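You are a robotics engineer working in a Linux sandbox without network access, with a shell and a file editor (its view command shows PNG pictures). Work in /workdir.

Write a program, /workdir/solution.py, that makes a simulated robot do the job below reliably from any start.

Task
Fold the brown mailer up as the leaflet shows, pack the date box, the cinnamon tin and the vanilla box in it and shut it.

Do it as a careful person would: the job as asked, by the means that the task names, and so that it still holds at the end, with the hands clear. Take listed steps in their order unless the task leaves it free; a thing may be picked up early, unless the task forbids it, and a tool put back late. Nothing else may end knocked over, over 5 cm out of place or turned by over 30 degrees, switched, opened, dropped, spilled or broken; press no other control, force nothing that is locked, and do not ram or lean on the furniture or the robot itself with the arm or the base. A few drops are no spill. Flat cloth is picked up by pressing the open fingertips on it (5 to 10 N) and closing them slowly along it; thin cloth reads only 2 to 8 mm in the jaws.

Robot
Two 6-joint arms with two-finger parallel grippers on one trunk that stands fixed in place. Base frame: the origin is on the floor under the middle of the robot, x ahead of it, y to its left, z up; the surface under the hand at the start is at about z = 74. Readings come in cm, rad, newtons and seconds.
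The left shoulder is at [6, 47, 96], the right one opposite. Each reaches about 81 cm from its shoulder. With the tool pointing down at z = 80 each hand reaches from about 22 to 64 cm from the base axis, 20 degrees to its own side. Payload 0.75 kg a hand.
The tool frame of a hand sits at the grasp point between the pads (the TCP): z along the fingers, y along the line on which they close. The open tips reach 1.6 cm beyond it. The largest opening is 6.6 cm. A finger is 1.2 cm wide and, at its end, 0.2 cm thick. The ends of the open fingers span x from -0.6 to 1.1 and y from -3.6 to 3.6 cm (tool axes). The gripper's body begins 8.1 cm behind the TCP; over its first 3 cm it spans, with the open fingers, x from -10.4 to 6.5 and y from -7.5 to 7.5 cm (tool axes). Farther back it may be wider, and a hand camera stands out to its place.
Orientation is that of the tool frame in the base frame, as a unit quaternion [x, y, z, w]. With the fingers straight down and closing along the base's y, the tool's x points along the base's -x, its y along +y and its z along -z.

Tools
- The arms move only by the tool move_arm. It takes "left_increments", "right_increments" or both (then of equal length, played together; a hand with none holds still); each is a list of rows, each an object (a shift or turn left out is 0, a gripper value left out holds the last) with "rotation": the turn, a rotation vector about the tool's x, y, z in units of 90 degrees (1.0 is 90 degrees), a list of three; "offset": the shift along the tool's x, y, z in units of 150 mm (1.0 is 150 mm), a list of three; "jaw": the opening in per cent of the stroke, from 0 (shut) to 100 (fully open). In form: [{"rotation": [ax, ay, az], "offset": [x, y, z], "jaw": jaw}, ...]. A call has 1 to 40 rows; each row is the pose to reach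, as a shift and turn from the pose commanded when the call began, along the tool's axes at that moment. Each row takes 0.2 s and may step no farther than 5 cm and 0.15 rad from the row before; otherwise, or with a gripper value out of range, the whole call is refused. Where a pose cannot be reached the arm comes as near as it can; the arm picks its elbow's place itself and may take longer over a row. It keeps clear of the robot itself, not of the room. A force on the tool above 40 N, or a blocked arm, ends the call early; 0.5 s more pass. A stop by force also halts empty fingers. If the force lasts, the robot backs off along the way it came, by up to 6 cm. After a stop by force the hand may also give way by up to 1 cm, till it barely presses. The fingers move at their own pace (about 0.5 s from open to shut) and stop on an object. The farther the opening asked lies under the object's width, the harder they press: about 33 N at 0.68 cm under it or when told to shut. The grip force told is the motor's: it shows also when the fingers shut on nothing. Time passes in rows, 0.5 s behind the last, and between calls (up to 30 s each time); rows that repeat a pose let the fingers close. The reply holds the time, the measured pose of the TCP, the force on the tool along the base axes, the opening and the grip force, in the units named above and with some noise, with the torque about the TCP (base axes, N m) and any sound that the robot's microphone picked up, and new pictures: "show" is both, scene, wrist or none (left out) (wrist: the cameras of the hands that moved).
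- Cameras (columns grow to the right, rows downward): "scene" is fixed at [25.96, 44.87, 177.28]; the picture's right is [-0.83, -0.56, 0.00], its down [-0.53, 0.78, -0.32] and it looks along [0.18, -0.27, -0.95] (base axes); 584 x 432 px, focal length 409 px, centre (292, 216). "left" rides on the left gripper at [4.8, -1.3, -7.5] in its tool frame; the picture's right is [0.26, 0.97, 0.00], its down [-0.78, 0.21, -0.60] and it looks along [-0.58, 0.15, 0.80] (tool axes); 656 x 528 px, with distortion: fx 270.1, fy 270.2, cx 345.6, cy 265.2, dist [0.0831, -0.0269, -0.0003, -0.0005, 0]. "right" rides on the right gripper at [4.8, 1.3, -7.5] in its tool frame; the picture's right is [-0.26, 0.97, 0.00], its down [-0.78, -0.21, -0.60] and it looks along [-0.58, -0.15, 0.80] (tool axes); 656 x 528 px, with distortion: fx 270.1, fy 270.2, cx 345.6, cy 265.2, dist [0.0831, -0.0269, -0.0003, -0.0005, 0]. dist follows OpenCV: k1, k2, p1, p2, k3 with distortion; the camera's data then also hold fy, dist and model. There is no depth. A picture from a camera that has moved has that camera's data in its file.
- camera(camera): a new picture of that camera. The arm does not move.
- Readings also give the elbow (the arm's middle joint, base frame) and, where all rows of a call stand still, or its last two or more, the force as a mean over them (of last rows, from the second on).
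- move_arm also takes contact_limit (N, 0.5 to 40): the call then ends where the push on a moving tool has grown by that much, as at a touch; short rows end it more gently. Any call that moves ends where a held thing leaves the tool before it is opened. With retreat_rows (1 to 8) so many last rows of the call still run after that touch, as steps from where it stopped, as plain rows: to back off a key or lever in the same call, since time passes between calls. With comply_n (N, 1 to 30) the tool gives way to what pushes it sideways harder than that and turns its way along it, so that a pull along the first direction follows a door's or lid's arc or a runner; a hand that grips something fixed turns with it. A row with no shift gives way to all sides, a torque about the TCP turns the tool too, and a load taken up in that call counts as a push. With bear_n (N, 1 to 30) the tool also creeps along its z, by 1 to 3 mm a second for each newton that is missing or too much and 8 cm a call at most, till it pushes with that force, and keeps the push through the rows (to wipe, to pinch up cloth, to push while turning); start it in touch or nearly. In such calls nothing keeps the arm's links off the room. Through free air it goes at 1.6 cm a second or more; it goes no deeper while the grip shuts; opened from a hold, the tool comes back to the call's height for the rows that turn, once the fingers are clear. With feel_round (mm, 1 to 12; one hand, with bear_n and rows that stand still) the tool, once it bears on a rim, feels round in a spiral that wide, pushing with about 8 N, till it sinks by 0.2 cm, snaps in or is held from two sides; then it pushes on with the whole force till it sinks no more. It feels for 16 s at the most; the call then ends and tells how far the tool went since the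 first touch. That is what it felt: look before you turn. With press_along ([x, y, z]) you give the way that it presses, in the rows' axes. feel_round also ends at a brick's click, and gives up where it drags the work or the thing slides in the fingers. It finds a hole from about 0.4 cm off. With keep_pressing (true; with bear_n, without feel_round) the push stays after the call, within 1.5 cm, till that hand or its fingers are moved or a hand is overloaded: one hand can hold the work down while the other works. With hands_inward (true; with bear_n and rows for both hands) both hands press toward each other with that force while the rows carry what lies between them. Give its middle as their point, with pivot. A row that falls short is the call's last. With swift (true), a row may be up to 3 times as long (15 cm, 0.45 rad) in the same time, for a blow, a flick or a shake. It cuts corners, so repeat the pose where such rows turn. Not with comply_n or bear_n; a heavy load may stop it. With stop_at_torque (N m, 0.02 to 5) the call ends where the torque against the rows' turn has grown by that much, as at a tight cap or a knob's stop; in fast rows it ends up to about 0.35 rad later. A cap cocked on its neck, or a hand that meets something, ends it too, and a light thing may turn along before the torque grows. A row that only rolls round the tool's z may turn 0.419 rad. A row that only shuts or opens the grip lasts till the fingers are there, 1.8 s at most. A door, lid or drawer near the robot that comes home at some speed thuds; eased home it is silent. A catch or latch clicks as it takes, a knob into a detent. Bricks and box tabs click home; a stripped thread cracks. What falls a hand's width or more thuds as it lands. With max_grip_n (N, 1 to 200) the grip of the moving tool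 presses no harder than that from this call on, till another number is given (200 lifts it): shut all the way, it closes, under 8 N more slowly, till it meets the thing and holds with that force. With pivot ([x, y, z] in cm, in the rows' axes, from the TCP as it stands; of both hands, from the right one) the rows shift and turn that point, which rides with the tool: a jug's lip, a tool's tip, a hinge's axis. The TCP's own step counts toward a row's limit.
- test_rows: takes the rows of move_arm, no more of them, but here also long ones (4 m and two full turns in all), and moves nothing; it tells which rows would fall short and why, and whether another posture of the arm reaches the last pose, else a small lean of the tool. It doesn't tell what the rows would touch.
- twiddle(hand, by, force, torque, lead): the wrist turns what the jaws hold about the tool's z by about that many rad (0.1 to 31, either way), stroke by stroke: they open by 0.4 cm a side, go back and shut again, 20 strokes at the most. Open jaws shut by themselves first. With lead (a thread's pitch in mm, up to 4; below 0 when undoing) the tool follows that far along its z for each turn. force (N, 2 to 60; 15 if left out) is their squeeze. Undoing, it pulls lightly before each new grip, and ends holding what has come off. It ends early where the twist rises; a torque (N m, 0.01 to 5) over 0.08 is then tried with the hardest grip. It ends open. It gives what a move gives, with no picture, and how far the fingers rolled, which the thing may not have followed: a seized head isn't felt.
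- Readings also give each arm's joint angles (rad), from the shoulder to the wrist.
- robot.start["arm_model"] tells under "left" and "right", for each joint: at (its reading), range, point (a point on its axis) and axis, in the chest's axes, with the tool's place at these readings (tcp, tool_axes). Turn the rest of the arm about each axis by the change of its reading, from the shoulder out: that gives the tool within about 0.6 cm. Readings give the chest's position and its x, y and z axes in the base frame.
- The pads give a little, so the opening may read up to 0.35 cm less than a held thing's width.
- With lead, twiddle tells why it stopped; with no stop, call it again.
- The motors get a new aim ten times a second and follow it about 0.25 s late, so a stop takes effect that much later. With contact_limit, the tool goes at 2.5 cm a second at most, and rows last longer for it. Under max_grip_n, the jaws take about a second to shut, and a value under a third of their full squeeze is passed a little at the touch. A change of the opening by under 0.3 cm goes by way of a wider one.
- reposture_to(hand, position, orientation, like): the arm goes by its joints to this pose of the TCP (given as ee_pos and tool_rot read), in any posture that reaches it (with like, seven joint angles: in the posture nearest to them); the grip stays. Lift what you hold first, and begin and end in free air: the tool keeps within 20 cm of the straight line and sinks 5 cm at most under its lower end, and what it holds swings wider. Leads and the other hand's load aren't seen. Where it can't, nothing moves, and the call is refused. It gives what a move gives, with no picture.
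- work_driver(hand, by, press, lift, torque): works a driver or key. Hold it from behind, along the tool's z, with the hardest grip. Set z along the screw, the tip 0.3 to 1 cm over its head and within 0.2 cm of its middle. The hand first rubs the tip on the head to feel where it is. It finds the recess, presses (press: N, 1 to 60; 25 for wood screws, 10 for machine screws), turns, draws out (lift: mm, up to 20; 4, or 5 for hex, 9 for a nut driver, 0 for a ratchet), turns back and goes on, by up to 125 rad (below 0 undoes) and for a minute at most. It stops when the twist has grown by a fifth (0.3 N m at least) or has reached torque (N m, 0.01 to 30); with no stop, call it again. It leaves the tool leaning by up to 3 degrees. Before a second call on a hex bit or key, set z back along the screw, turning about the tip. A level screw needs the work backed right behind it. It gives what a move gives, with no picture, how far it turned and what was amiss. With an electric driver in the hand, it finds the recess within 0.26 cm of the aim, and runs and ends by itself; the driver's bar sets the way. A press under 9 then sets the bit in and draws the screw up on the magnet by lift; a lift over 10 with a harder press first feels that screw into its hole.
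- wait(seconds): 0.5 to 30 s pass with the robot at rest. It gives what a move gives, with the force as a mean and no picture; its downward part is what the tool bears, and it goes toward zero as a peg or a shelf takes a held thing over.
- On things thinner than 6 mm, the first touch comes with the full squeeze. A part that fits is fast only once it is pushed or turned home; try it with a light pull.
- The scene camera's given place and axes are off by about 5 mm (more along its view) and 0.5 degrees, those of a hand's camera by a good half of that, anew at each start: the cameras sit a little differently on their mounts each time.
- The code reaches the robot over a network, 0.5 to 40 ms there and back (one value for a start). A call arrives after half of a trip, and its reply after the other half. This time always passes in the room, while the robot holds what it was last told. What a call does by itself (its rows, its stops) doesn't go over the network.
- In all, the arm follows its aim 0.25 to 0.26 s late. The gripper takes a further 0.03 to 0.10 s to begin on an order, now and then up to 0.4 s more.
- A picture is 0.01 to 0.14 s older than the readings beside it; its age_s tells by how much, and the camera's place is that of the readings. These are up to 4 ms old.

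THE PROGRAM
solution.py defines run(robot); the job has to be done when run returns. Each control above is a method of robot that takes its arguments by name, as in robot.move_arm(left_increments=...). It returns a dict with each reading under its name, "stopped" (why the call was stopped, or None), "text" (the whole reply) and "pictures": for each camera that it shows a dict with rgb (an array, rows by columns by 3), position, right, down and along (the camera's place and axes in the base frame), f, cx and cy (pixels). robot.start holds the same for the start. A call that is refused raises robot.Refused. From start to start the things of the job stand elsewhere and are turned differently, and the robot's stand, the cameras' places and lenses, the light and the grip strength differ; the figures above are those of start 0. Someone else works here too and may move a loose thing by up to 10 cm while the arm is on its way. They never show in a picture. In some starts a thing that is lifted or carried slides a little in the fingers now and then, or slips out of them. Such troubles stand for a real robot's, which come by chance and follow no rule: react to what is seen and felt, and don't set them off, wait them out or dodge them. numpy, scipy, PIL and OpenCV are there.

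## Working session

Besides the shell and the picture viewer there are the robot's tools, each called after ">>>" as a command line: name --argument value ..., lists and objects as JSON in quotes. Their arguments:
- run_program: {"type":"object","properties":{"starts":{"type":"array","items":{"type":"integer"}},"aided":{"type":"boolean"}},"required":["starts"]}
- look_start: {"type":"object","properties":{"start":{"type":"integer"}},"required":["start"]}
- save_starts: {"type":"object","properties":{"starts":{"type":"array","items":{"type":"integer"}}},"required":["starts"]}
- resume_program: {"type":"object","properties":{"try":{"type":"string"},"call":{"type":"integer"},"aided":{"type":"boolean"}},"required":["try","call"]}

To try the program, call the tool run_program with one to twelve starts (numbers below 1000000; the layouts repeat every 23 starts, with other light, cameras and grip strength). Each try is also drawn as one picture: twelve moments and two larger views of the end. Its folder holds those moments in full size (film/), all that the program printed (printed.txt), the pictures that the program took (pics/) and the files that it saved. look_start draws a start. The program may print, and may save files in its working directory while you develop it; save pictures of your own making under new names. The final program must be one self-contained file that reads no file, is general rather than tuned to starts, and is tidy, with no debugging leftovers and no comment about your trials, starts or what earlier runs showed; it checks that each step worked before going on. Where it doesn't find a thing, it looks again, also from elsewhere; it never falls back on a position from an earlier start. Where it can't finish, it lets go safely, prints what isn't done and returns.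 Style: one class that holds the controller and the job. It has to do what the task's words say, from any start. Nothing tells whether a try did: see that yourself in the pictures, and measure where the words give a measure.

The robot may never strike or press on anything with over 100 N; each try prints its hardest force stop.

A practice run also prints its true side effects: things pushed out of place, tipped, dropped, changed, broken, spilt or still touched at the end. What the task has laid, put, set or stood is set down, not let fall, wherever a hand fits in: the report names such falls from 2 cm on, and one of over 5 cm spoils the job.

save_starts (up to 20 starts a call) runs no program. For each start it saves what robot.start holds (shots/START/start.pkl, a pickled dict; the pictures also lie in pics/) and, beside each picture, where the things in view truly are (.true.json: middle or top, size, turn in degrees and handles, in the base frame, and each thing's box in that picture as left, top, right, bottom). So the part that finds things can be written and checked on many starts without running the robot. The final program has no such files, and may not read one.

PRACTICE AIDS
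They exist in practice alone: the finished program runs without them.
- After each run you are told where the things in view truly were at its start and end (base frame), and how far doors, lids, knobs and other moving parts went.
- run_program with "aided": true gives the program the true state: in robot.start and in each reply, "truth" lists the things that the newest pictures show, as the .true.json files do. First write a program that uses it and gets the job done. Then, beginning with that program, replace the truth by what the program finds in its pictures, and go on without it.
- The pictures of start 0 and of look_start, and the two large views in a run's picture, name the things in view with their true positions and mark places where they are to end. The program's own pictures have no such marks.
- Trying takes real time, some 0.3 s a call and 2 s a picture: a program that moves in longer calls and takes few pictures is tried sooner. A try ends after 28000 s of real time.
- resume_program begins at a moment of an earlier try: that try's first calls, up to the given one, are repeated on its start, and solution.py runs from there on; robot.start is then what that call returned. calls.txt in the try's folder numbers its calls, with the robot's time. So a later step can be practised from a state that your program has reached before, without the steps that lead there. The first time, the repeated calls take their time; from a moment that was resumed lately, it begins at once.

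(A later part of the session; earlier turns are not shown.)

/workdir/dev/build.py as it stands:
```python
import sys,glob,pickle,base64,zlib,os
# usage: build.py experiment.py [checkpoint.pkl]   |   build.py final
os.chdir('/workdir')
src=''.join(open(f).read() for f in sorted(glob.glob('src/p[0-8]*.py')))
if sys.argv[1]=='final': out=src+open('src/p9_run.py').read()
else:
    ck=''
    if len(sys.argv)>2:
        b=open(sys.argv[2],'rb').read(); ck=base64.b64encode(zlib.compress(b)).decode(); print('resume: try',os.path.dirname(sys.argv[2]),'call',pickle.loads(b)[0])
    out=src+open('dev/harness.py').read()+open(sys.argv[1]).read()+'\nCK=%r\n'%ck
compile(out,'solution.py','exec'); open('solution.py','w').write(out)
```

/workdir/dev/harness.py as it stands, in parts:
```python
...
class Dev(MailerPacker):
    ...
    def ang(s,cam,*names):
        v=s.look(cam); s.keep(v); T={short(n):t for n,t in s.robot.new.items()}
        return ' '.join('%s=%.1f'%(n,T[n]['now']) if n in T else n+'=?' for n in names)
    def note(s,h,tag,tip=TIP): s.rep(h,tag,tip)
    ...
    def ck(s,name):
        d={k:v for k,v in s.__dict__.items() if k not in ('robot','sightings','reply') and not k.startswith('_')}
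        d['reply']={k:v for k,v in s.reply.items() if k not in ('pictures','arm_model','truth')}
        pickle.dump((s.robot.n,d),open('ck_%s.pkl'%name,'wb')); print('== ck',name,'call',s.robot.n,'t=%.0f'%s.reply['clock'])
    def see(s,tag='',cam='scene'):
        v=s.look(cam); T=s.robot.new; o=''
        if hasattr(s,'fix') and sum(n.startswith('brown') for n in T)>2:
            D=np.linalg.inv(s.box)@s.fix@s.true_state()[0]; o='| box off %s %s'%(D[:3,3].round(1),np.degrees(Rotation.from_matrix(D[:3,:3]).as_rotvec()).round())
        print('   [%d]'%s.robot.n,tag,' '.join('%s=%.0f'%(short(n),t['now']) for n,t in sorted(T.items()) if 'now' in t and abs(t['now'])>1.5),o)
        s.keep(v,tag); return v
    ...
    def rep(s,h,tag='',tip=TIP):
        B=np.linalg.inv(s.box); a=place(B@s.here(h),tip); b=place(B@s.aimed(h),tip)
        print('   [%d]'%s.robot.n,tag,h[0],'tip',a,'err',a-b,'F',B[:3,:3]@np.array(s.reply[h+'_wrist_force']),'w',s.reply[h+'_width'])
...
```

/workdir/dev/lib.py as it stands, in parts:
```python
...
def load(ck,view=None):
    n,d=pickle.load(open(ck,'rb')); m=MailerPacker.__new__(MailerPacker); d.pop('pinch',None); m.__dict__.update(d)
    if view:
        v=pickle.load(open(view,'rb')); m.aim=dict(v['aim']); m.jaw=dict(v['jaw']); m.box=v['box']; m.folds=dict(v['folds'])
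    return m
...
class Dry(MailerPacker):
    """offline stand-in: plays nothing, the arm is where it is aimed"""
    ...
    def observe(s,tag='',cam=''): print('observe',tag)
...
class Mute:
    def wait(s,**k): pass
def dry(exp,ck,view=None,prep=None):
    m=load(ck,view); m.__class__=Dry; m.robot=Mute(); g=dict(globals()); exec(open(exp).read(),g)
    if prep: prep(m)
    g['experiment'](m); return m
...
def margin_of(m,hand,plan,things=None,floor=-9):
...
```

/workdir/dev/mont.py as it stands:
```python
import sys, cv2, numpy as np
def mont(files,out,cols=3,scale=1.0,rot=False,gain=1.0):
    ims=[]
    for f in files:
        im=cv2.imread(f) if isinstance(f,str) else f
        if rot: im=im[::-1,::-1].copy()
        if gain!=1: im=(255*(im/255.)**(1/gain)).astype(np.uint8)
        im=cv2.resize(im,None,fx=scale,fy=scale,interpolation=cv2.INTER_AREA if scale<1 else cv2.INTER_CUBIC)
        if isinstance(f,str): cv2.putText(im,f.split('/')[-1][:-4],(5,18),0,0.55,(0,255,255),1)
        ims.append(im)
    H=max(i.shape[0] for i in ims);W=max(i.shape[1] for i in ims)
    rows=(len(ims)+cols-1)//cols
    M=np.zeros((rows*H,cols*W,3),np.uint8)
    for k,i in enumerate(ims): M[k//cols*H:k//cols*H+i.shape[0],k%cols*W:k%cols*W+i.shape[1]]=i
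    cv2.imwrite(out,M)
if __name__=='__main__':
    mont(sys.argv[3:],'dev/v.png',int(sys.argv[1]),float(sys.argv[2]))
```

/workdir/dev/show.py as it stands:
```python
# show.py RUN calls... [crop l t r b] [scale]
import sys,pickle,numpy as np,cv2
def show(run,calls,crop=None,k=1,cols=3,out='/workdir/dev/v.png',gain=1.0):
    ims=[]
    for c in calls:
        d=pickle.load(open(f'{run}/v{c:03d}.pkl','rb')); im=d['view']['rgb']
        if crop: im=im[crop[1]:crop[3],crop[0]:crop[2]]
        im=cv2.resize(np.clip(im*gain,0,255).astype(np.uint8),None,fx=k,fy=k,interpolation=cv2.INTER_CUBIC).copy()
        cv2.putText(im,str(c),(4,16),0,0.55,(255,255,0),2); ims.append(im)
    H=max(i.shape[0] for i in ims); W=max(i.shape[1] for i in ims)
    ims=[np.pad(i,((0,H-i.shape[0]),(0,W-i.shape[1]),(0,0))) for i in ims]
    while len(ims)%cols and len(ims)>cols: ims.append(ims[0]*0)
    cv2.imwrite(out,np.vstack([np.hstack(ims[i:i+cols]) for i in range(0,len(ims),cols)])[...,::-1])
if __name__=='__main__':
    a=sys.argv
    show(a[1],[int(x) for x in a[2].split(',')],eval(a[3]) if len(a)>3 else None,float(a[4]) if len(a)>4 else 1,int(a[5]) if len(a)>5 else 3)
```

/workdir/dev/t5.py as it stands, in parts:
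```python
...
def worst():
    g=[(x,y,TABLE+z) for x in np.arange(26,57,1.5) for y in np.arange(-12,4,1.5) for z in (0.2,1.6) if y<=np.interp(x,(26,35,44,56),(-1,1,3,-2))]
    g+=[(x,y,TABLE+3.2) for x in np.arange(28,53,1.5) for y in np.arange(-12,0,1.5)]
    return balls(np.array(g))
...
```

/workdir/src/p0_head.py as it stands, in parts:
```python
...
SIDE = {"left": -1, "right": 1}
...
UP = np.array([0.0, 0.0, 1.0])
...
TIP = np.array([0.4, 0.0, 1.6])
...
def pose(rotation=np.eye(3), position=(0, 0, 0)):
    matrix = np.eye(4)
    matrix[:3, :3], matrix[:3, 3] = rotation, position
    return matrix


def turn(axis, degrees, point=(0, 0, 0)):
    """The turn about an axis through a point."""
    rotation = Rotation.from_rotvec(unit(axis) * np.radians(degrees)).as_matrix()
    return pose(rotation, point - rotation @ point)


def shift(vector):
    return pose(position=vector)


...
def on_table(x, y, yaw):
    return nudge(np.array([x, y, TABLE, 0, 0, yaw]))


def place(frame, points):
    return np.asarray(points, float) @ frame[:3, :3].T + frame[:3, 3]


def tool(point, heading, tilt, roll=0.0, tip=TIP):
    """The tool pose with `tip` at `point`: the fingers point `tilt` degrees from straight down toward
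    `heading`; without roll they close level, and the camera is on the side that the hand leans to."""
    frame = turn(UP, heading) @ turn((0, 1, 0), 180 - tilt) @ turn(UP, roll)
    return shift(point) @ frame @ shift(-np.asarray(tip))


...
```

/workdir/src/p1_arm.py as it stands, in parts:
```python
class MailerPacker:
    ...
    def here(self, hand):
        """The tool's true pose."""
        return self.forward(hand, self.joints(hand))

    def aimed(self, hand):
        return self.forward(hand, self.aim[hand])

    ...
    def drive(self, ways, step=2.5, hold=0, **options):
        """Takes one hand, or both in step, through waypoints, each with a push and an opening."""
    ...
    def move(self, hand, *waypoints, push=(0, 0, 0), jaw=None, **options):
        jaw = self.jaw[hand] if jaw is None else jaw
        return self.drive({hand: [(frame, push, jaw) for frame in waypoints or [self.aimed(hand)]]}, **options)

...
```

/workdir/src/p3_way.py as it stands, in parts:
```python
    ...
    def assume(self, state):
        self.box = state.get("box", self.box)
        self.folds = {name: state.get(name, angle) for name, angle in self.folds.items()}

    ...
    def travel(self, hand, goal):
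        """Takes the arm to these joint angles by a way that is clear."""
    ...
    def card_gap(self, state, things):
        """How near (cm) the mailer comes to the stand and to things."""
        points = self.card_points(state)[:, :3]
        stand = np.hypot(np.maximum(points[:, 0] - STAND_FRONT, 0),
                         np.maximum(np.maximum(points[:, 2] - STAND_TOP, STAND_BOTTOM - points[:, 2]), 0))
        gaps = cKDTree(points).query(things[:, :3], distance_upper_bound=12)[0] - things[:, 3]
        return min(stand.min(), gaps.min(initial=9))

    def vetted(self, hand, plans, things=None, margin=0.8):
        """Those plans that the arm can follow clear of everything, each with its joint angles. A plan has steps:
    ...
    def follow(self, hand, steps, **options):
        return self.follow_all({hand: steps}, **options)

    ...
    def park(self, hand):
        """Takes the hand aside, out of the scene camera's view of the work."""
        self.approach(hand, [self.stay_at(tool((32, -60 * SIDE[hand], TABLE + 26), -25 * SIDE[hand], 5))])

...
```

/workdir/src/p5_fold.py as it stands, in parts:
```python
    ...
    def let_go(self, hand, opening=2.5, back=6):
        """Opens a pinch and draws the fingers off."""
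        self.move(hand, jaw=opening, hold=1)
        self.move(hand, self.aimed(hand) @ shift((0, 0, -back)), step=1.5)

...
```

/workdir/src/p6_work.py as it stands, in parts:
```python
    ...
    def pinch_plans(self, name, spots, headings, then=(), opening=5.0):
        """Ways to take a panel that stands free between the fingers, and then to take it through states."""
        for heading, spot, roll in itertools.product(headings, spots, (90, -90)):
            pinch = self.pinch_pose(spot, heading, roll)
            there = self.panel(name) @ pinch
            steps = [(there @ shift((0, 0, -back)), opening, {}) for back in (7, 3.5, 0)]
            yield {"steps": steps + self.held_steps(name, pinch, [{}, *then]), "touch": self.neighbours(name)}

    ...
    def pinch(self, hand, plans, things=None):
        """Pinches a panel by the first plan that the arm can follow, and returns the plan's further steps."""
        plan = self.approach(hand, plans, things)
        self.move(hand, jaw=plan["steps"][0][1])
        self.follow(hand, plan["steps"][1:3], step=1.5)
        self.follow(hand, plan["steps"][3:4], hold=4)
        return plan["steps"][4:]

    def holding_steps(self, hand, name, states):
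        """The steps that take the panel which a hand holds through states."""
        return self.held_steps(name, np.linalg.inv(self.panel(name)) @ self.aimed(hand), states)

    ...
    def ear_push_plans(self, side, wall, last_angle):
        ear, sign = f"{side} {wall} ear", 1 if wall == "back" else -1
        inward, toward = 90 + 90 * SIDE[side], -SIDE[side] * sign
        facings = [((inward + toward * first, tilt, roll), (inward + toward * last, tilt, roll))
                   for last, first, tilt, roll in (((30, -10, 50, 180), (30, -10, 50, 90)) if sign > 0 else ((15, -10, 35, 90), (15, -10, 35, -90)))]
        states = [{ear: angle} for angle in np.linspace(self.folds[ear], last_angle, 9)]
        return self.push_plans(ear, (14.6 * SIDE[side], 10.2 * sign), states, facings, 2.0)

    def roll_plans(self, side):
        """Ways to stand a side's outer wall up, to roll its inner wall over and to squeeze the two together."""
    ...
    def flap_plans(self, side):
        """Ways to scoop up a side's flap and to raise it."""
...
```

View /workdir/dev/v.png

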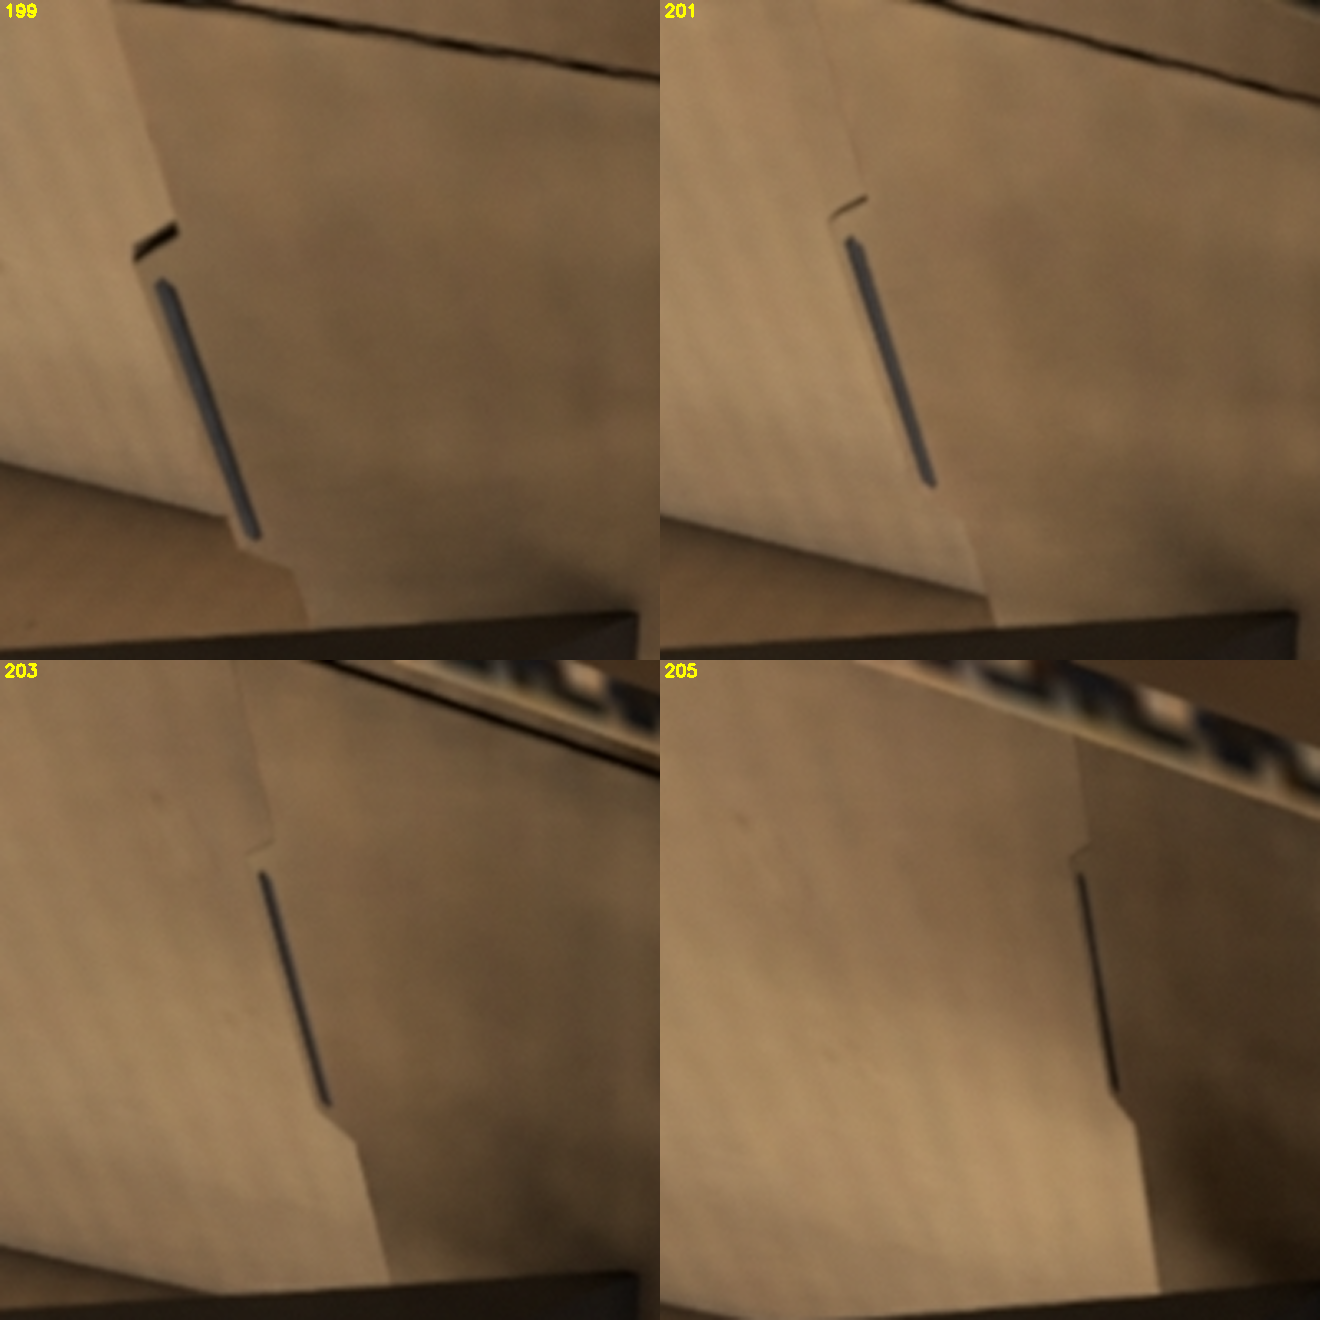

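```bash
cd /workdir; ls runs/044_start1/*.pkl runs/045_start1/v*.pkl | tr '\n' ' '; python3 dev/show.py runs/044_start1 223,226 "(0,0,656,528)" 1.0 2
```

```text
runs/044_start1/ck_rolled.pkl runs/044_start1/ck_squeezed.pkl runs/044_start1/log.pkl runs/044_start1/v202.pkl runs/044_start1/v204.pkl runs/044_start1/v206.pkl runs/044_start1/v208.pkl runs/044_start1/v210.pkl runs/044_start1/v212.pkl runs/044_start1/v214.pkl runs/044_start1/v216.pkl runs/044_start1/v218.pkl runs/044_start1/v220.pkl runs/044_start1/v223.pkl runs/044_start1/v226.pkl runs/044_start1/v230.pkl runs/045_start1/v236.pkl runs/045_start1/v238.pkl runs/045_start1/v240.pkl runs/045_start1/v242.pkl runs/045_start1/v244.pkl runs/045_start1/v246.pkl runs/045_start1/v249.pkl runs/045_start1/v250.pkl runs/045_start1/v253.pkl 
```

View /workdir/dev/v.png

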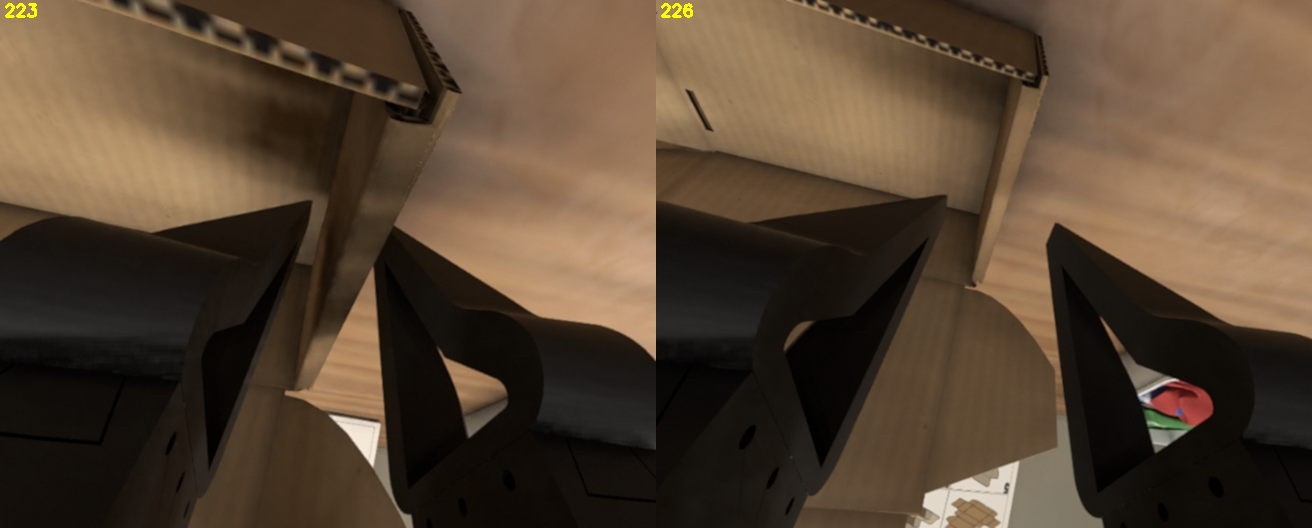

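```bash
cd /workdir/dev; cat > e22.py <<'EOF'
def experiment(m):
    h='left'; R=m.box[:3,:3]; u,v=R[:,0],R[:,1]; F0=turn(v,-5)@m.aimed(h)
    def tell(t):
        y=R.T@m.here(h)[:3,2]
        m.rep(h,t); print('      ',m.ang(h,'Louter','Ltop','Linner','Lfrontear','Lbackear'),'grip',m.reply['left_gripper_force'],'lean %.1f'%np.degrees(np.arcsin(y[0])))
    def at(z,jaw,lean=0):
        F=pose(F0[:3,:3],place(m.box,(-10.1,-1,z)))
        F=turn(v,-lean,F[:3,3])@F
        return F@shift(-TIP)
    for lean in (-9,-12):
        m.move(h,at(3.6,1.1,lean),jaw=0,step=0.4,hold=2); tell('lean %d'%lean)
    for k in range(2):
        m.move(h,jaw=2.6,hold=3); tell('open')
        m.move(h,at(3.6,1.1,5),step=0.8,hold=1); m.move(h,jaw=0,hold=4); tell('shut')
        for lean in (-2,-9):
            m.move(h,at(3.6,1.1,lean),jaw=0,step=0.4,hold=2); tell('lean %d'%lean)
    print([k for k in m.reply if k[:4] not in ('left','righ')])
    m.move(h,jaw=2.6,hold=3); tell('open'); m.move(h,at(3.6,1.1,0),step=0.8,hold=1)
    m.let_go(h,4,8); m.see('',h); m.park(h); m.observe('after'); m.ck('rolled')
EOF
cd ..; python3 dev/build.py dev/e22.py runs/044_start1/ck_squeezed.pkl
```

```text
resume: try runs/044_start1 call 220
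```

>>> resume_program --try "runs/044_start1" --call 220 --aided true

```text
start 1: the program ran to its end; ended at 337 s after 31 calls; force stops 0; side effects: kit box front is still touched; picture: runs/046_start1/film.png
truly, at the start (base frame, cm): brown mailer middle [34.6, 19.7, 74.1], turned -80.0 degrees; date box middle [52.7, -15.7, 76.4], turned 149.0 degrees; brown mailer inside top [35.0, 19.8, 74.3], turned -80.0 degrees; cinnamon tin middle [48.8, -23.3, 76.4], turned 153.0 degrees; vanilla box middle [45.2, -30.1, 76.4], turned 156.0 degrees; brown mailer right inner wall middle [38.5, -1.8, 74.1], turned to 0.0 degrees (shut 90.0, open 0.0); brown mailer right wall top middle [37.8, 2.0, 74.1], turned to 0.0 degrees (shut 90.0, open 0.0); brown mailer right outer wall middle [37.1, 6.0, 74.1], turned to -0.0 degrees (shut 90.0, open 0.0); brown mailer front wall middle [25.0, 18.0, 74.1], turned to 0.0 degrees (shut 90.0, open 0.0); brown mailer right front ear middle [27.4, 5.4, 74.1], turned to -0.0 degrees (shut 90.0, open 0.0); goods board middle [49.0, -22.8, 74.8], turned 152.0 degrees; brown mailer back wall middle [44.2, 21.5, 74.1], turned to -0.0 degrees (shut 90.0, open 0.0); brown mailer right back ear middle [46.4, 8.9, 74.1], turned to 0.0 degrees (shut 90.0, open 0.0); brown mailer left front ear middle [22.8, 30.5, 74.1], turned to -0.0 degrees (shut 90.0, open 0.0); brown mailer left outer wall middle [32.1, 33.5, 74.1], turned to 0.0 degrees (shut 90.0, open 0.0); brown mailer left back ear middle [41.8, 34.0, 74.1], turned to 0.0 degrees (shut 90.0, open 0.0)
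truly, at the end (base frame, cm): brown mailer middle [39.1, 21.4, 74.2], turned -92.0 degrees; date box middle [52.7, -15.7, 76.4], turned 149.0 degrees; brown mailer inside top [39.5, 21.4, 74.3], turned -92.0 degrees; cinnamon tin middle [48.8, -23.3, 76.4], turned 153.0 degrees; vanilla box middle [45.2, -30.1, 76.4], turned 156.0 degrees; brown mailer right front ear middle [32.6, 8.8, 77.7], turned to 0.7 degrees (shut 90.0, open 0.0); brown mailer front wall middle [32.9, 21.6, 77.8], turned to 89.9 degrees (shut 90.0, open 0.0); brown mailer right outer wall middle [38.7, 7.4, 74.2], turned to 0.6 degrees (shut 90.0, open 0.0); brown mailer right back ear middle [46.0, 8.5, 77.6], turned to -15.5 degrees (shut 90.0, open 0.0); brown mailer back wall middle [45.6, 21.2, 77.8], turned to 83.8 degrees (shut 90.0, open 0.0); brown mailer right lid wing middle [46.4, 9.2, 87.4], turned to 1.0 degrees (shut 90.0, open 0.0); brown mailer right inner wall middle [38.4, -0.5, 74.2], turned to -0.3 degrees (shut 90.0, open 0.0); brown mailer lid middle [46.8, 21.1, 87.4], turned to -1.2 degrees (shut 90.0, open 0.0); brown mailer left front ear middle [36.0, 31.5, 77.7], turned to 89.7 degrees (shut 90.0, open 0.0); brown mailer left inner wall middle [39.4, 31.0, 78.0], turned to 99.8 degrees (shut 90.0, open 0.0); brown mailer left wall top middle [39.4, 31.4, 81.5], turned to 79.6 degrees (shut 90.0, open 0.0)
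truly, parts that move: brown mailer right inner wall turns from 90 (shut) to 0 (open) degrees: 0 at the start, -0.3 to 0 on the way, -0.3 at the end; brown mailer right wall top turns from 90 (shut) to 0 (open) degrees: 0 at the start, 0 to 0 on the way, 0 at the end; brown mailer right outer wall turns from 90 (shut) to 0 (open) degrees: -0 at the start, -0 to 0.9 on the way, 0.6 at the end; brown mailer front wall turns from 90 (shut) to 0 (open) degrees: 0 at the start, 0 to 90.7 on the way, 89.9 at the end; brown mailer right front ear turns from 90 (shut) to 0 (open) degrees: -0 at the start, -0 to 0.7 on the way, 0.7 at the end; brown mailer back wall turns from 90 (shut) to 0 (open) degrees: -0 at the start, -0 to 85.3 on the way, 83.8 at the end; brown mailer right back ear turns from 90 (shut) to 0 (open) degrees: 0 at the start, -15.5 to 0 on the way, -15.5 at the end; brown mailer left front ear turns from 90 (shut) to 0 (open) degrees: -0 at the start, -0 to 97.8 on the way, 89.7 at the end
   [221] heard: click, click
   [221] lean -9 l tip [-10.25  -0.8    3.68] err [-0.15  0.2   0.08] F [-2.37 -1.45  1.8 ] w 1.01
       Louter=90.3 Ltop=79.6 Linner=100.7 Lfrontear=90.0 Lbackear=? grip 27.0 lean -8.4
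   [223] lean -12 l tip [-10.34  -0.7    3.72] err [-0.24  0.3   0.12] F [-4.17 -1.4   2.9 ] w 1.21
       Louter=90.4 Ltop=79.7 Linner=100.6 Lfrontear=90.0 Lbackear=? grip 26.9 lean -11.5
   [225] open l tip [-10.11  -0.88   3.64] err [-0.01  0.12  0.04] F [-1.15 -2.33  1.  ] w 2.61
       Louter=89.9 Ltop=78.7 Linner=100.7 Lfrontear=90.0 Lbackear=? grip 0.2 lean -11.7
   [228] shut l tip [-10.19  -1.17   3.43] err [-0.09 -0.17 -0.17] F [2.44 2.56 0.4 ] w 0.9
       Louter=89.7 Ltop=79.8 Linner=100.5 Lfrontear=89.6 Lbackear=? grip 26.7 lean 4.8
   [230] lean -2 l tip [-10.16  -1.13   3.54] err [-0.06 -0.13 -0.06] F [-0.76 -1.92  0.3 ] w 0.84
       Louter=90.3 Ltop=79.9 Linner=100.4 Lfrontear=89.9 Lbackear=? grip 26.9 lean -1.8
   [232] lean -9 l tip [-10.21  -0.92   3.64] err [-0.11  0.08  0.04] F [-3.23 -3.07  1.3 ] w 1.02
       Louter=90.3 Ltop=80.1 Linner=100.2 Lfrontear=90.0 Lbackear=? grip 26.9 lean -8.5
   [234] open l tip [-10.05  -0.89   3.7 ] err [0.05 0.11 0.1 ] F [-0.73 -2.92 -0.1 ] w 2.62
       Louter=89.7 Ltop=79.3 Linner=100.1 Lfrontear=89.8 Lbackear=? grip 0.0 lean -8.9
   [237] shut l tip [-10.18  -1.14   3.5 ] err [-0.08 -0.14 -0.1 ] F [1.13 3.13 1.2 ] w 0.91
       Louter=89.7 Ltop=80.1 Linner=100.2 Lfrontear=89.6 Lbackear=? grip 27.4 lean 4.9
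   [239] lean -2 l tip [-10.21  -1.09   3.52] err [-0.11 -0.09 -0.08] F [-3.15 -2.27 -0.  ] w 0.82
       Louter=90.3 Ltop=80.2 Linner=100.1 Lfrontear=90.0 Lbackear=? grip 27.0 lean -1.9
   [241] lean -9 l tip [-10.27  -0.95   3.63] err [-0.17  0.05  0.03] F [-3.93 -3.09  1.3 ] w 1.01
       Louter=90.3 Ltop=80.4 Linner=99.9 Lfrontear=90.0 Lbackear=? grip 27.1 lean -8.5
['stopped', 'text', 'clock', 'chest position', 'chest axes', 'truth', 'pictures']
   [243] open l tip [-10.12  -0.94   3.69] err [-0.02  0.06  0.09] F [-0.96 -1.82  0.4 ] w 2.6
       Louter=89.7 Ltop=79.6 Linner=99.8 Lfrontear=89.7 Lbackear=? grip 0.1 lean -8.7
   [248]  back=84 front=90 Lfrontear=90 Linner=100 Lwing=13 Louter=90 Ltop=80 Rbackear=-16 | box off [-0.2  0.1  0. ] [-0. -0. -0.]
   [251] after back=84 front=90 Lfrontear=90 Linner=100 Ltop=80 Rbackear=-16 | box off [-0.2  0.1  0. ] [ 0.  0. -0.]
== ck rolled call 251 t=337
```

```bash
cd /workdir
cd dev; cat t5.py | head -12; cat > t8.py <<'EOF'
from lib import *
exec(open('t5.py').read().split('def setup')[0])
base=load('../runs/046_start1/ck_rolled.pkl'); base.__class__=Dry; base.robot=Mute(); base.clutter=worst()
base.folds.update({'left wing':0,'right back ear':-15,'back':84,'front':88})
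import copy
def trial(st):
    m=copy.deepcopy(base); m.box=on_table(st[0],st[1],np.radians(st[2]))
    if m.card_gap({},m.clutter)<1.2: return 'card'
    H=[(margin_of(m,'right',P,m.clutter,0.5),k,P) for k,P in zip(itertools.product((15,30,45,60),(-5.5,-2),(90,-90)),m.pinch_plans('front',[(-5.5,-11),(-2,-11)],(15,30,45,60)))]
    H=[h for h in H if h[0][0]>0.8]
    if not H: return 'no holder'
    h=max(H,key=lambda h:h[0][1]); P=next(m.vetted('right',[h[2]],m.clutter)); m.aim['right']=P['chain'][-1]; m.jaw['right']=0
    out='hold lee %.2f %s '%(h[0][1],h[1])
    def best(plans,n=99): 
        r=max(margin_of(m,'left',P,None,-1.5) for P in itertools.islice(plans,n)); return '%.1f/%.2f '%r
    for wall in ('back','front'):
        out+=wall+' '+best(m.ear_push_plans('right',wall,150)); m.folds[f'right {wall} ear']=90
    out+='flap '+best(m.flap_plans('right'),6); m.folds['right outer']=42
    out+='roll '+best(m.roll_plans('right'),6)
    return out
for yaw in (60,75,90,105,120):
    for x,y in ((34,17),(38,17),(34,21)):
        print((x,y,yaw),trial((x,y,yaw)),flush=True)
EOF
time python3 t8.py
```

```text
exec(open('t3.py').read().split('for x,y,yaw')[0])
def worst():
    g=[(x,y,TABLE+z) for x in np.arange(26,57,1.5) for y in np.arange(-12,4,1.5) for z in (0.2,1.6) if y<=np.interp(x,(26,35,44,56),(-1,1,3,-2))]
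    g+=[(x,y,TABLE+3.2) for x in np.arange(28,53,1.5) for y in np.arange(-12,0,1.5)]
    return balls(np.array(g))
m.clutter=worst()
def hold(h,spot=(0,-10.6),hds=(70,55,90)):
    return best(h,[{'steps':m.held_steps('front',m.pinch_pose(spot,hd,r),[{}]),'touch':['front']} for hd in hds for r in (90,-90)],m.clutter)
def setup(x,y,yaw,**f):
    m.box=on_table(x,y,np.radians(yaw)); m.aim=dict(park); m.jaw={'left':0,'right':0}; m.folds={n:0. for n in PANELS}; m.folds.update({'back':88,'front':91,'right back ear':-40,'left back ear':-10}); m.folds.update({k.replace('_',' '):v for k,v in f.items()})
def ear_plans(side,wall,top=155):
    ear, sign = f"{side} {wall} ear", 1 if wall == "back" else -1
(34, 17, 60) hold lee 0.33 (60, -5.5, 90) back 0.3/0.45 front 1.5/0.33 flap 3.3/0.30 roll 1.9/0.44 
(38, 17, 60) hold lee 0.25 (60, -5.5, 90) back 0.3/0.36 front 1.5/0.17 flap 3.3/0.17 roll 1.8/0.10 
(34, 21, 60) hold lee 0.19 (60, -5.5, 90) back 0.3/0.47 front 1.5/0.35 flap 3.3/0.29 roll 1.9/0.43 
(34, 17, 75) hold lee 0.24 (60, -5.5, 90) back 0.3/0.47 front 1.5/0.50 flap 3.3/0.43 roll 1.9/0.38 
(38, 17, 75) hold lee 0.14 (45, -2, -90) back 0.3/0.49 front 1.5/0.40 flap 3.3/0.42 roll 2.3/0.44 
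(34, 21, 75) hold lee 0.08 (45, -2, -90) back 0.3/0.50 front 1.5/0.51 flap 3.3/0.42 roll 2.3/0.44 
(34, 17, 90) hold lee 0.06 (45, -2, -90) back -0.5/0.20 front 1.5/0.58 flap 3.3/0.35 roll 2.3/0.37 
(38, 17, 90) no holder
(34, 21, 90) no holder
(34, 17, 105) no holder
(38, 17, 105) no holder
(34, 21, 105) no holder
(34, 17, 120) no holder
(38, 17, 120) no holder
(34, 21, 120) no holder
real	0m15.423s
user	0m15.052s
sys	0m0.218s
```

```bash
cd /workdir; cat > src/p7_job.py <<'EOF'

    # ------------------------------------------------------------------------------------ the side walls

    def begin(self, hand, plans, margin=0.8, things=None):
        """Goes to the start of the first plan that the arm can follow, and returns its further steps."""
        for plan in self.vetted(hand, plans, things, margin):
            self.travel(hand, plan["chain"][0])
            self.move(hand, jaw=plan["steps"][0][1])
            return plan["steps"][1:]
        raise RuntimeError(f"the {hand} hand cannot get to its work")

    def withdraw(self, hand, back=7):
        self.move(hand, self.aimed(hand) @ shift((0, 0, -back)))

    def fold_ear(self, side, wall):
        """Creases an ear so far that it springs back to a right angle."""
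        ear = f"{side} {wall} ear"
        steps = self.begin("left", self.ear_push_plans(side, wall, 148), -1.0)
        self.follow("left", steps, step=1.2, hold=1)
        self.robot.wait(seconds=12)
        self.follow("left", [(frame, jaw, {ear: state[ear]}) for frame, jaw, state in steps[-2:3:-1]], step=1.5)
        self.withdraw("left")
        self.folds[ear] = 90
        self.observe()

    def raise_flap(self, side):
        """Has the right hand lift the mailer, slips a left finger under a side's flap and creases it upward."""
        outer, resting, holding = f"{side} outer", dict(self.folds, box=self.box), self.aimed("right")
        self.move("right", shift(3.5 * UP) @ holding, step=1, hold=1)
        self.box = shift(2 * UP) @ self.box
        self.park("left")
        self.observe()
        steps = self.begin("left", self.flap_plans(side), 0)
        self.follow("left", steps[:1], step=1.5)
        self.follow("left", steps[1:4], step=0.8, hold=1)
        self.move("right", holding, push=-15 * UP, step=1, hold=1)
        self.assume(resting)
        steps = next(self.vetted("left", self.flap_plans(side), margin=-1))["steps"]
        self.follow("left", steps[5:], step=1, hold=1)
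        self.robot.wait(seconds=6)
        self.follow("left", steps[-2:5:-1], step=1.5)
        self.withdraw("left")
        self.folds[outer] = 42
        self.park("left")
        self.observe()

    def heard(self, sound):
        return sum(line.count(sound) for line in self.reply["text"].splitlines() if line.startswith("heard"))

    def roll_side(self, side):
        """Rolls a side's inner wall over the ears and works its tabs into their slots."""
        sign = SIDE[side]
        steps = self.begin("left", self.roll_plans(side), -0.5)
        self.follow("left", steps[:6], step=1.2)
        self.follow("left", steps[6:13], step=0.8, hold=1)
        upright = self.aimed("left")[:3, :3]
        inward = np.sign(upright[:, 1] @ self.box[:3, 0]) * -sign

        def straddling(height, gap, lean=0):
            frame = pose(upright, place(self.box, (10.47 * sign, -1, height)))
            return turn(self.box[:3, 1], sign * lean, frame[:3, 3]) @ frame @ shift((0, inward * gap / 2, 0) - TIP)

        self.drive({"left": [(straddling(3.4, 3), np.zeros(3), 3), (straddling(3.5, 2), np.zeros(3), 2)]}, 0.45)
        self.move("left", straddling(3.6, 1.5), jaw=0, step=0.4, hold=3)
        clicks = 0
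        for lean in (7, -10) * 4:
            self.move("left", straddling(3.6, 0.9, lean), step=0.4, hold=2)
            clicks += self.heard("click")
            self.note("left", f"lean {lean} clicks {clicks}")
            if clicks and lean < 0:
                break
        self.move("left", straddling(3.6, 0.8), step=0.4, hold=1)
        self.assume({f"{side} outer": 90, f"{side} top": 80, f"{side} inner": 100})

    def turn_round(self, station):
        """Carries the mailer by the wall that the left hand holds to a station, turning it counter-clockwise."""
        start = np.array([*self.box[:2, 3], np.arctan2(self.box[1, 0], self.box[0, 0])])
        states = [{"box": on_table(*np.add(spot, (3 * np.sin(np.pi * k / 18), 0, 0)))}
                  for k, spot in enumerate(np.linspace(start, (*station[:2], np.radians(station[2])), 19))]
        self.follow("left", self.holding_steps("left", "floor", states[1:]), step=2.0, hold=1)
EOF
cd dev; cat > e23.py <<'EOF'
def experiment(m):
    m.folds['left wing']=13
    F=lambda z:m.box@tool((-9.98,-1,z),90,0,180)
    for roll in (0,180):
        P={'steps':[(m.box@tool((-9.98,-1,z),90,0,roll),4,{}) for z in (12,3.6)],'touch':['left outer','left top','left inner','left front ear','left back ear']}
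        print(roll,[p['chain'][-1] for p in m.vetted('left',[P],margin=-0.5)],(np.linalg.inv(m.box)@P['steps'][0][0])[:3,0])
    plans=[{'steps':[(m.box@tool((-9.98,-1,z),90,0,roll),4,{}) for z in (12,3.6)],'touch':['left outer','left top','left inner','left front ear','left back ear']} for roll in (0,180)]
    S=m.begin('left',plans,-0.5); m.follow('left',S,step=1.5); m.move('left',jaw=0,hold=4); m.rep('left','wall')
    m.move('right'); m.let_go('right',4,7); m.park('right'); m.observe('held by left'); m.ck('left')
    m.turn_round((35,18,64)); m.observe('turned'); m.ck('turned')
    m.pinch('right',m.pinch_plans('front',[(-2,-11)],(60,50,70))); m.rep('right','pinched')
    m.let_go('left',4,8); m.move('right',push=-12*UP,hold=1); m.park('left'); m.observe('held'); m.ck('held')
    m.fold_ear('right','back'); m.fold_ear('right','front'); m.ck('ears')
    m.raise_flap('right'); m.ck('sprung')
    m.roll_side('right'); m.see(); m.ck('locked')
    m.let_go('left',4,8); m.park('left'); m.observe('done'); m.ck('rolled')
EOF
cat >> lib.py <<'EOF'
Dry.heard=lambda s,x:2
EOF
python3 -c "
from lib import *
m=dry('e23.py','../runs/046_start1/ck_rolled.pkl')" 
```

```text
0 [] [-0. -1. -0.]
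180 [array([ 0.46,  0.34,  2.1 , -0.  ,  0.7 , -2.71])] [0. 1. 0.]
rep left wall
observe held by left
ck left
observe turned
ck turnedTraceback (most recent call last):
  File "<string>", line 3, in <module>
    m=dry('e23.py','../runs/046_start1/ck_rolled.pkl')
  File "/workdir/dev/lib.py", line 63, in dry
    g['experiment'](m); return m
    ~~~~~~~~~~~~~~~^^^
  File "<string>", line 11, in experiment
  File "src", line 889, in pinch
  File "src", line 628, in approach
RuntimeError: the right hand cannot get to its work
```

```bash
cd /workdir/dev; python3 - <<'EOF'
s=open('e23.py').read()
s=s.replace("""    m.pinch('right',m.pinch_plans('front',[(-2,-11)],(60,50,70))); m.rep('right','pinched')
    m.let_go('left',4,8); m.move('right',push=-12*UP,hold=1); m.park('left'); m.observe('held'); m.ck('held')""",
"""    m.let_go('left',4,8); m.park('left'); m.observe('free')
    m.pinch('right',m.pinch_plans('front',[(-4,-11)],(60,50,70))); m.rep('right','pinched')
    m.move('right',push=-12*UP,hold=1); m.observe('held'); m.ck('held')""")
open('e23.py','w').write(s)
EOF
python3 -c "
from lib import *
m=load('../runs/044_start1/ck_squeezed.pkl'); print((np.linalg.inv(m.box)@m.aimed('left')).round(2), m.aim['left'])
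m=dry('e23.py','../runs/046_start1/ck_rolled.pkl'); " 
```

```text
[[-0.02 -1.   -0.09 -9.78]
 [-0.98 -0.    0.21 -0.94]
 [-0.21  0.09 -0.97  5.19]
 [ 0.    0.    0.    1.  ]] [ 0.56  0.31  2.2  -0.36  0.53  0.84]
0 [] [-0. -1. -0.]
180 [array([ 0.46,  0.34,  2.1 , -0.  ,  0.7 , -2.71])] [0. 1. 0.]
rep left wall
observe held by left
ck left
observe turned
ck turned
observe free
rep right pinched
observe held
ck held
observe 
observe 
ck ears
observe 
observe 
ck sprung
rep left lean 7 clicks 2
rep left lean -10 clicks 4
ck locked
observe done
ck rolled
```

```bash
cd /workdir; python3 dev/build.py dev/e23.py runs/046_start1/ck_rolled.pkl
```

```text
resume: try runs/046_start1 call 251
```

>>> resume_program --try "runs/046_start1" --call 251 --aided true

```text
start 1: the program ran to its end; ended at 492 s after 79 calls; force stops 0; side effects: kit box front is still touched; picture: runs/047_start1/film.png
truly, at the start (base frame, cm): brown mailer middle [34.6, 19.7, 74.1], turned -80.0 degrees; date box middle [52.7, -15.7, 76.4], turned 149.0 degrees; brown mailer inside top [35.0, 19.8, 74.3], turned -80.0 degrees; cinnamon tin middle [48.8, -23.3, 76.4], turned 153.0 degrees; vanilla box middle [45.2, -30.1, 76.4], turned 156.0 degrees; brown mailer right inner wall middle [38.5, -1.8, 74.1], turned to 0.0 degrees (shut 90.0, open 0.0); brown mailer right wall top middle [37.8, 2.0, 74.1], turned to 0.0 degrees (shut 90.0, open 0.0); brown mailer right outer wall middle [37.1, 6.0, 74.1], turned to -0.0 degrees (shut 90.0, open 0.0); brown mailer front wall middle [25.0, 18.0, 74.1], turned to 0.0 degrees (shut 90.0, open 0.0); brown mailer right front ear middle [27.4, 5.4, 74.1], turned to -0.0 degrees (shut 90.0, open 0.0); goods board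 middle [49.0, -22.8, 74.8], turned 152.0 degrees; brown mailer back wall middle [44.2, 21.5, 74.1], turned to -0.0 degrees (shut 90.0, open 0.0); brown mailer right back ear middle [46.4, 8.9, 74.1], turned to 0.0 degrees (shut 90.0, open 0.0); brown mailer left front ear middle [22.8, 30.5, 74.1], turned to -0.0 degrees (shut 90.0, open 0.0); brown mailer left outer wall middle [32.1, 33.5, 74.1], turned to 0.0 degrees (shut 90.0, open 0.0); brown mailer left back ear middle [41.8, 34.0, 74.1], turned to 0.0 degrees (shut 90.0, open 0.0)
truly, at the end (base frame, cm): brown mailer middle [34.9, 17.9, 74.2], turned 63.0 degrees; date box middle [52.7, -15.7, 76.4], turned 149.0 degrees; brown mailer inside top [34.5, 18.1, 74.4], turned 63.0 degrees; cinnamon tin middle [48.8, -23.3, 76.4], turned 153.0 degrees; vanilla box middle [45.2, -30.1, 76.4], turned 156.0 degrees; brown mailer front wall middle [40.8, 14.9, 77.7], turned to 83.4 degrees (shut 90.0, open 0.0); brown mailer left front ear middle [33.8, 7.2, 78.0], turned to 89.9 degrees (shut 90.0, open 0.0); brown mailer left wall top middle [30.4, 8.9, 81.6], turned to 79.0 degrees (shut 90.0, open 0.0); brown mailer left inner wall middle [30.6, 9.3, 78.0], turned to 100.4 degrees (shut 90.0, open 0.0); brown mailer left outer wall middle [30.2, 8.6, 77.9], turned to 89.7 degrees (shut 90.0, open 0.0); brown mailer back wall middle [29.1, 20.8, 77.9], turned to 83.9 degrees (shut 90.0, open 0.0); brown mailer lid middle [28.2, 21.3, 87.5], turned to -0.9 degrees (shut 90.0, open 0.0); brown mailer left lid wing middle [23.3, 10.4, 87.6], turned to 12.8 degrees (shut 90.0, open 0.0); brown mailer right inner wall middle [40.1, 28.0, 81.6], turned to 68.3 degrees (shut 90.0, open 0.0); brown mailer right back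 ear middle [36.1, 28.5, 78.0], turned to 89.0 degrees (shut 90.0, open 0.0); brown mailer right outer wall middle [40.6, 29.1, 77.1], turned to 51.4 degrees (shut 90.0, open 0.0)
truly, parts that move: brown mailer right inner wall turns from 90 (shut) to 0 (open) degrees: 0 at the start, -0.3 to 119.3 on the way, 68.3 at the end; brown mailer right wall top turns from 90 (shut) to 0 (open) degrees: 0 at the start, -0.2 to 85.1 on the way, 65 at the end; brown mailer right outer wall turns from 90 (shut) to 0 (open) degrees: -0 at the start, -0 to 90.4 on the way, 51.4 at the end; brown mailer front wall turns from 90 (shut) to 0 (open) degrees: 0 at the start, 0 to 90.5 on the way, 83.4 at the end; brown mailer right front ear turns from 90 (shut) to 0 (open) degrees: -0 at the start, -0 to 153.3 on the way, 87.2 at the end; brown mailer back wall turns from 90 (shut) to 0 (open) degrees: -0 at the start, -0 to 83.9 on the way, 83.9 at the end; brown mailer right back ear turns from 90 (shut) to 0 (open) degrees: 0 at the start, -15.6 to 154.6 on the way, 89 at the end; brown mailer left front ear turns from 90 (shut) to 0 (open) degrees: -0 at the start, -0 to 90 on the way, 89.9 at the end
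wall l tip [-10.02  -1.16   3.58] err [-0.04 -0.16 -0.02] F [-0.33  0.9   6.1 ] w 0.82
   [264] held by left back=84 front=84 Lfrontear=90 Linner=100 Lwing=13 Louter=90 Ltop=80 Rbackear=-16 | box off [ 0.  -0.  -0.1] [-0. -0. -0.]
== ck left call 264 t=354
   [267] turned back=84 front=84 Lfrontear=90 Linner=101 Lwing=13 Louter=90 Ltop=80 Rbackear=-16 | box off [-0.2  0.2  0. ] [-0. -0. -1.]
== ck turned call 267 t=362
   [272] free Rbackear=-16 | box off [ 0. -0. -0.] [ 0. -0.  0.]
   [277] pinched r tip [-3.97 -6.7   5.26] err [ 0.03 -0.01  0.29] F [-3.8  -0.66  1.31] w 0.2
   [279] held back=84 front=84 Lfrontear=90 Linner=100 Lwing=13 Louter=90 Ltop=79 Rbackear=-16 | box off [0.  0.1 0. ] [ 0.  0. -0.]
== ck held call 279 t=377
   [286]  front=83 Lfrontear=90 Linner=100 Louter=90 Ltop=79 Rbackear=92 | box off [0.1 0.  0. ] [0. 0. 0.]
   [294]  front=83 Lfrontear=90 Linner=100 Louter=90 Ltop=79 Rbackear=92 Rfrontear=92 | box off [0. 0. 0.] [-0. -0.  0.]
== ck ears call 294 t=425
   [297]  back=84 front=83 Lfrontear=90 Linner=100 Lwing=13 Louter=90 Ltop=79 Rbackear=92 Rfrontear=91 | box off [-0.2 -0.2  0.6] [-1. -1. -0.]
   [309]  back=84 front=83 Lfrontear=90 Linner=100 Lwing=13 Louter=90 Ltop=79 Rbackear=92 Rfrontear=91 Router=42 | box off [-0.2  0.2  0. ] [ 0.  0. -0.]
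== ck sprung call 309 t=457
   [316] lean 7 clicks 0 l tip [10.08 -1.    3.75] err [0.05 0.   0.09] F [ 0.01 -2.    1.62] w 0.88
   [317] lean -10 clicks 0 l tip [10.22 -1.05  3.7 ] err [ 0.19 -0.05  0.18] F [2.85 3.48 2.56] w 1.09
   [318] lean 7 clicks 0 l tip [10.08 -1.09  3.79] err [ 0.05 -0.09  0.13] F [ 1.17 -3.02 -2.37] w 0.88
   [319] lean -10 clicks 0 l tip [10.22 -1.07  3.7 ] err [ 0.19 -0.07  0.18] F [3.21 3.42 0.86] w 1.08
   [320] lean 7 clicks 0 l tip [10.14 -1.04  3.7 ] err [ 0.12 -0.04  0.05] F [ 0.5  -3.22  0.03] w 0.92
   [321] lean -10 clicks 0 l tip [10.27 -1.02  3.67] err [ 0.24 -0.02  0.15] F [1.73 2.79 1.27] w 1.09
   [322] lean 7 clicks 0 l tip [10.13 -1.04  3.68] err [ 0.11 -0.04  0.02] F [ 0.32 -1.96  0.92] w 0.9
   [323] lean -10 clicks 0 l tip [10.29 -1.1   3.66] err [ 0.27 -0.1   0.14] F [2.67 4.5  2.15] w 1.09
   [325]  back=84 front=83 Lfrontear=90 Linner=100 Louter=90 Ltop=79 Rbackear=90 Rfrontear=90 Router=90 | box off [0.1 0.  0. ] [0. 0. 0.]
== ck locked call 325 t=486
   [330] done back=84 front=83 Lfrontear=90 Linner=100 Lwing=13 Louter=90 Ltop=79 Rbackear=89 Rfrontear=87 Rinner=68 | box off [ 0.1 -0.  -0. ] [-0.  0.  0.]
== ck rolled call 330 t=492
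```

```bash
cd /workdir; python3 - <<'EOF'
s=open('src/p7_job.py').read()
s=s.replace("""        for lean in (7, -10) * 4:
            self.move("left", straddling(3.6, 0.9, lean), step=0.4, hold=2)
            clicks += self.heard("click")
            self.note("left", f"lean {lean} clicks {clicks}")
            if clicks and lean < 0:
                break
""","""        for lean, jaw in ((4, 0), (-6, 0), (-12, 0), (-17, 0), (-12, 2.2), (-2, 1.7), (-2, 0), (-14, 0)):
            self.move("left", straddling(3.6, 0.9, lean), jaw=jaw, step=0.4, hold=2)
            clicks += self.heard("click")
            self.note("left", f"lean {lean} clicks {clicks} " + self.ang("left", "Router", "Rtop", "Rinner", "front", "back"))
            if clicks > 1:
                break
""")
open('src/p7_job.py','w').write(s)
EOF
cat > dev/e24.py <<'EOF'
def experiment(m):
    m.follow('right',[(p,j,dict(s,push=-14*UP)) for p,j,s in m.holding_steps('right','front',[{'front':90.5}])],step=0.5,hold=1); m.observe('upright')
    m.roll_side('right'); m.see(); m.ck('locked')
    m.let_go('left',4,8); m.park('left'); m.observe('done'); m.ck('rolled')
    m.move('right'); m.let_go('right',4,7); m.park('right'); m.observe('free'); m.ck('free')
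EOF
python3 dev/build.py dev/e24.py runs/047_start1/ck_sprung.pkl
```

```text
resume: try runs/047_start1 call 309
```

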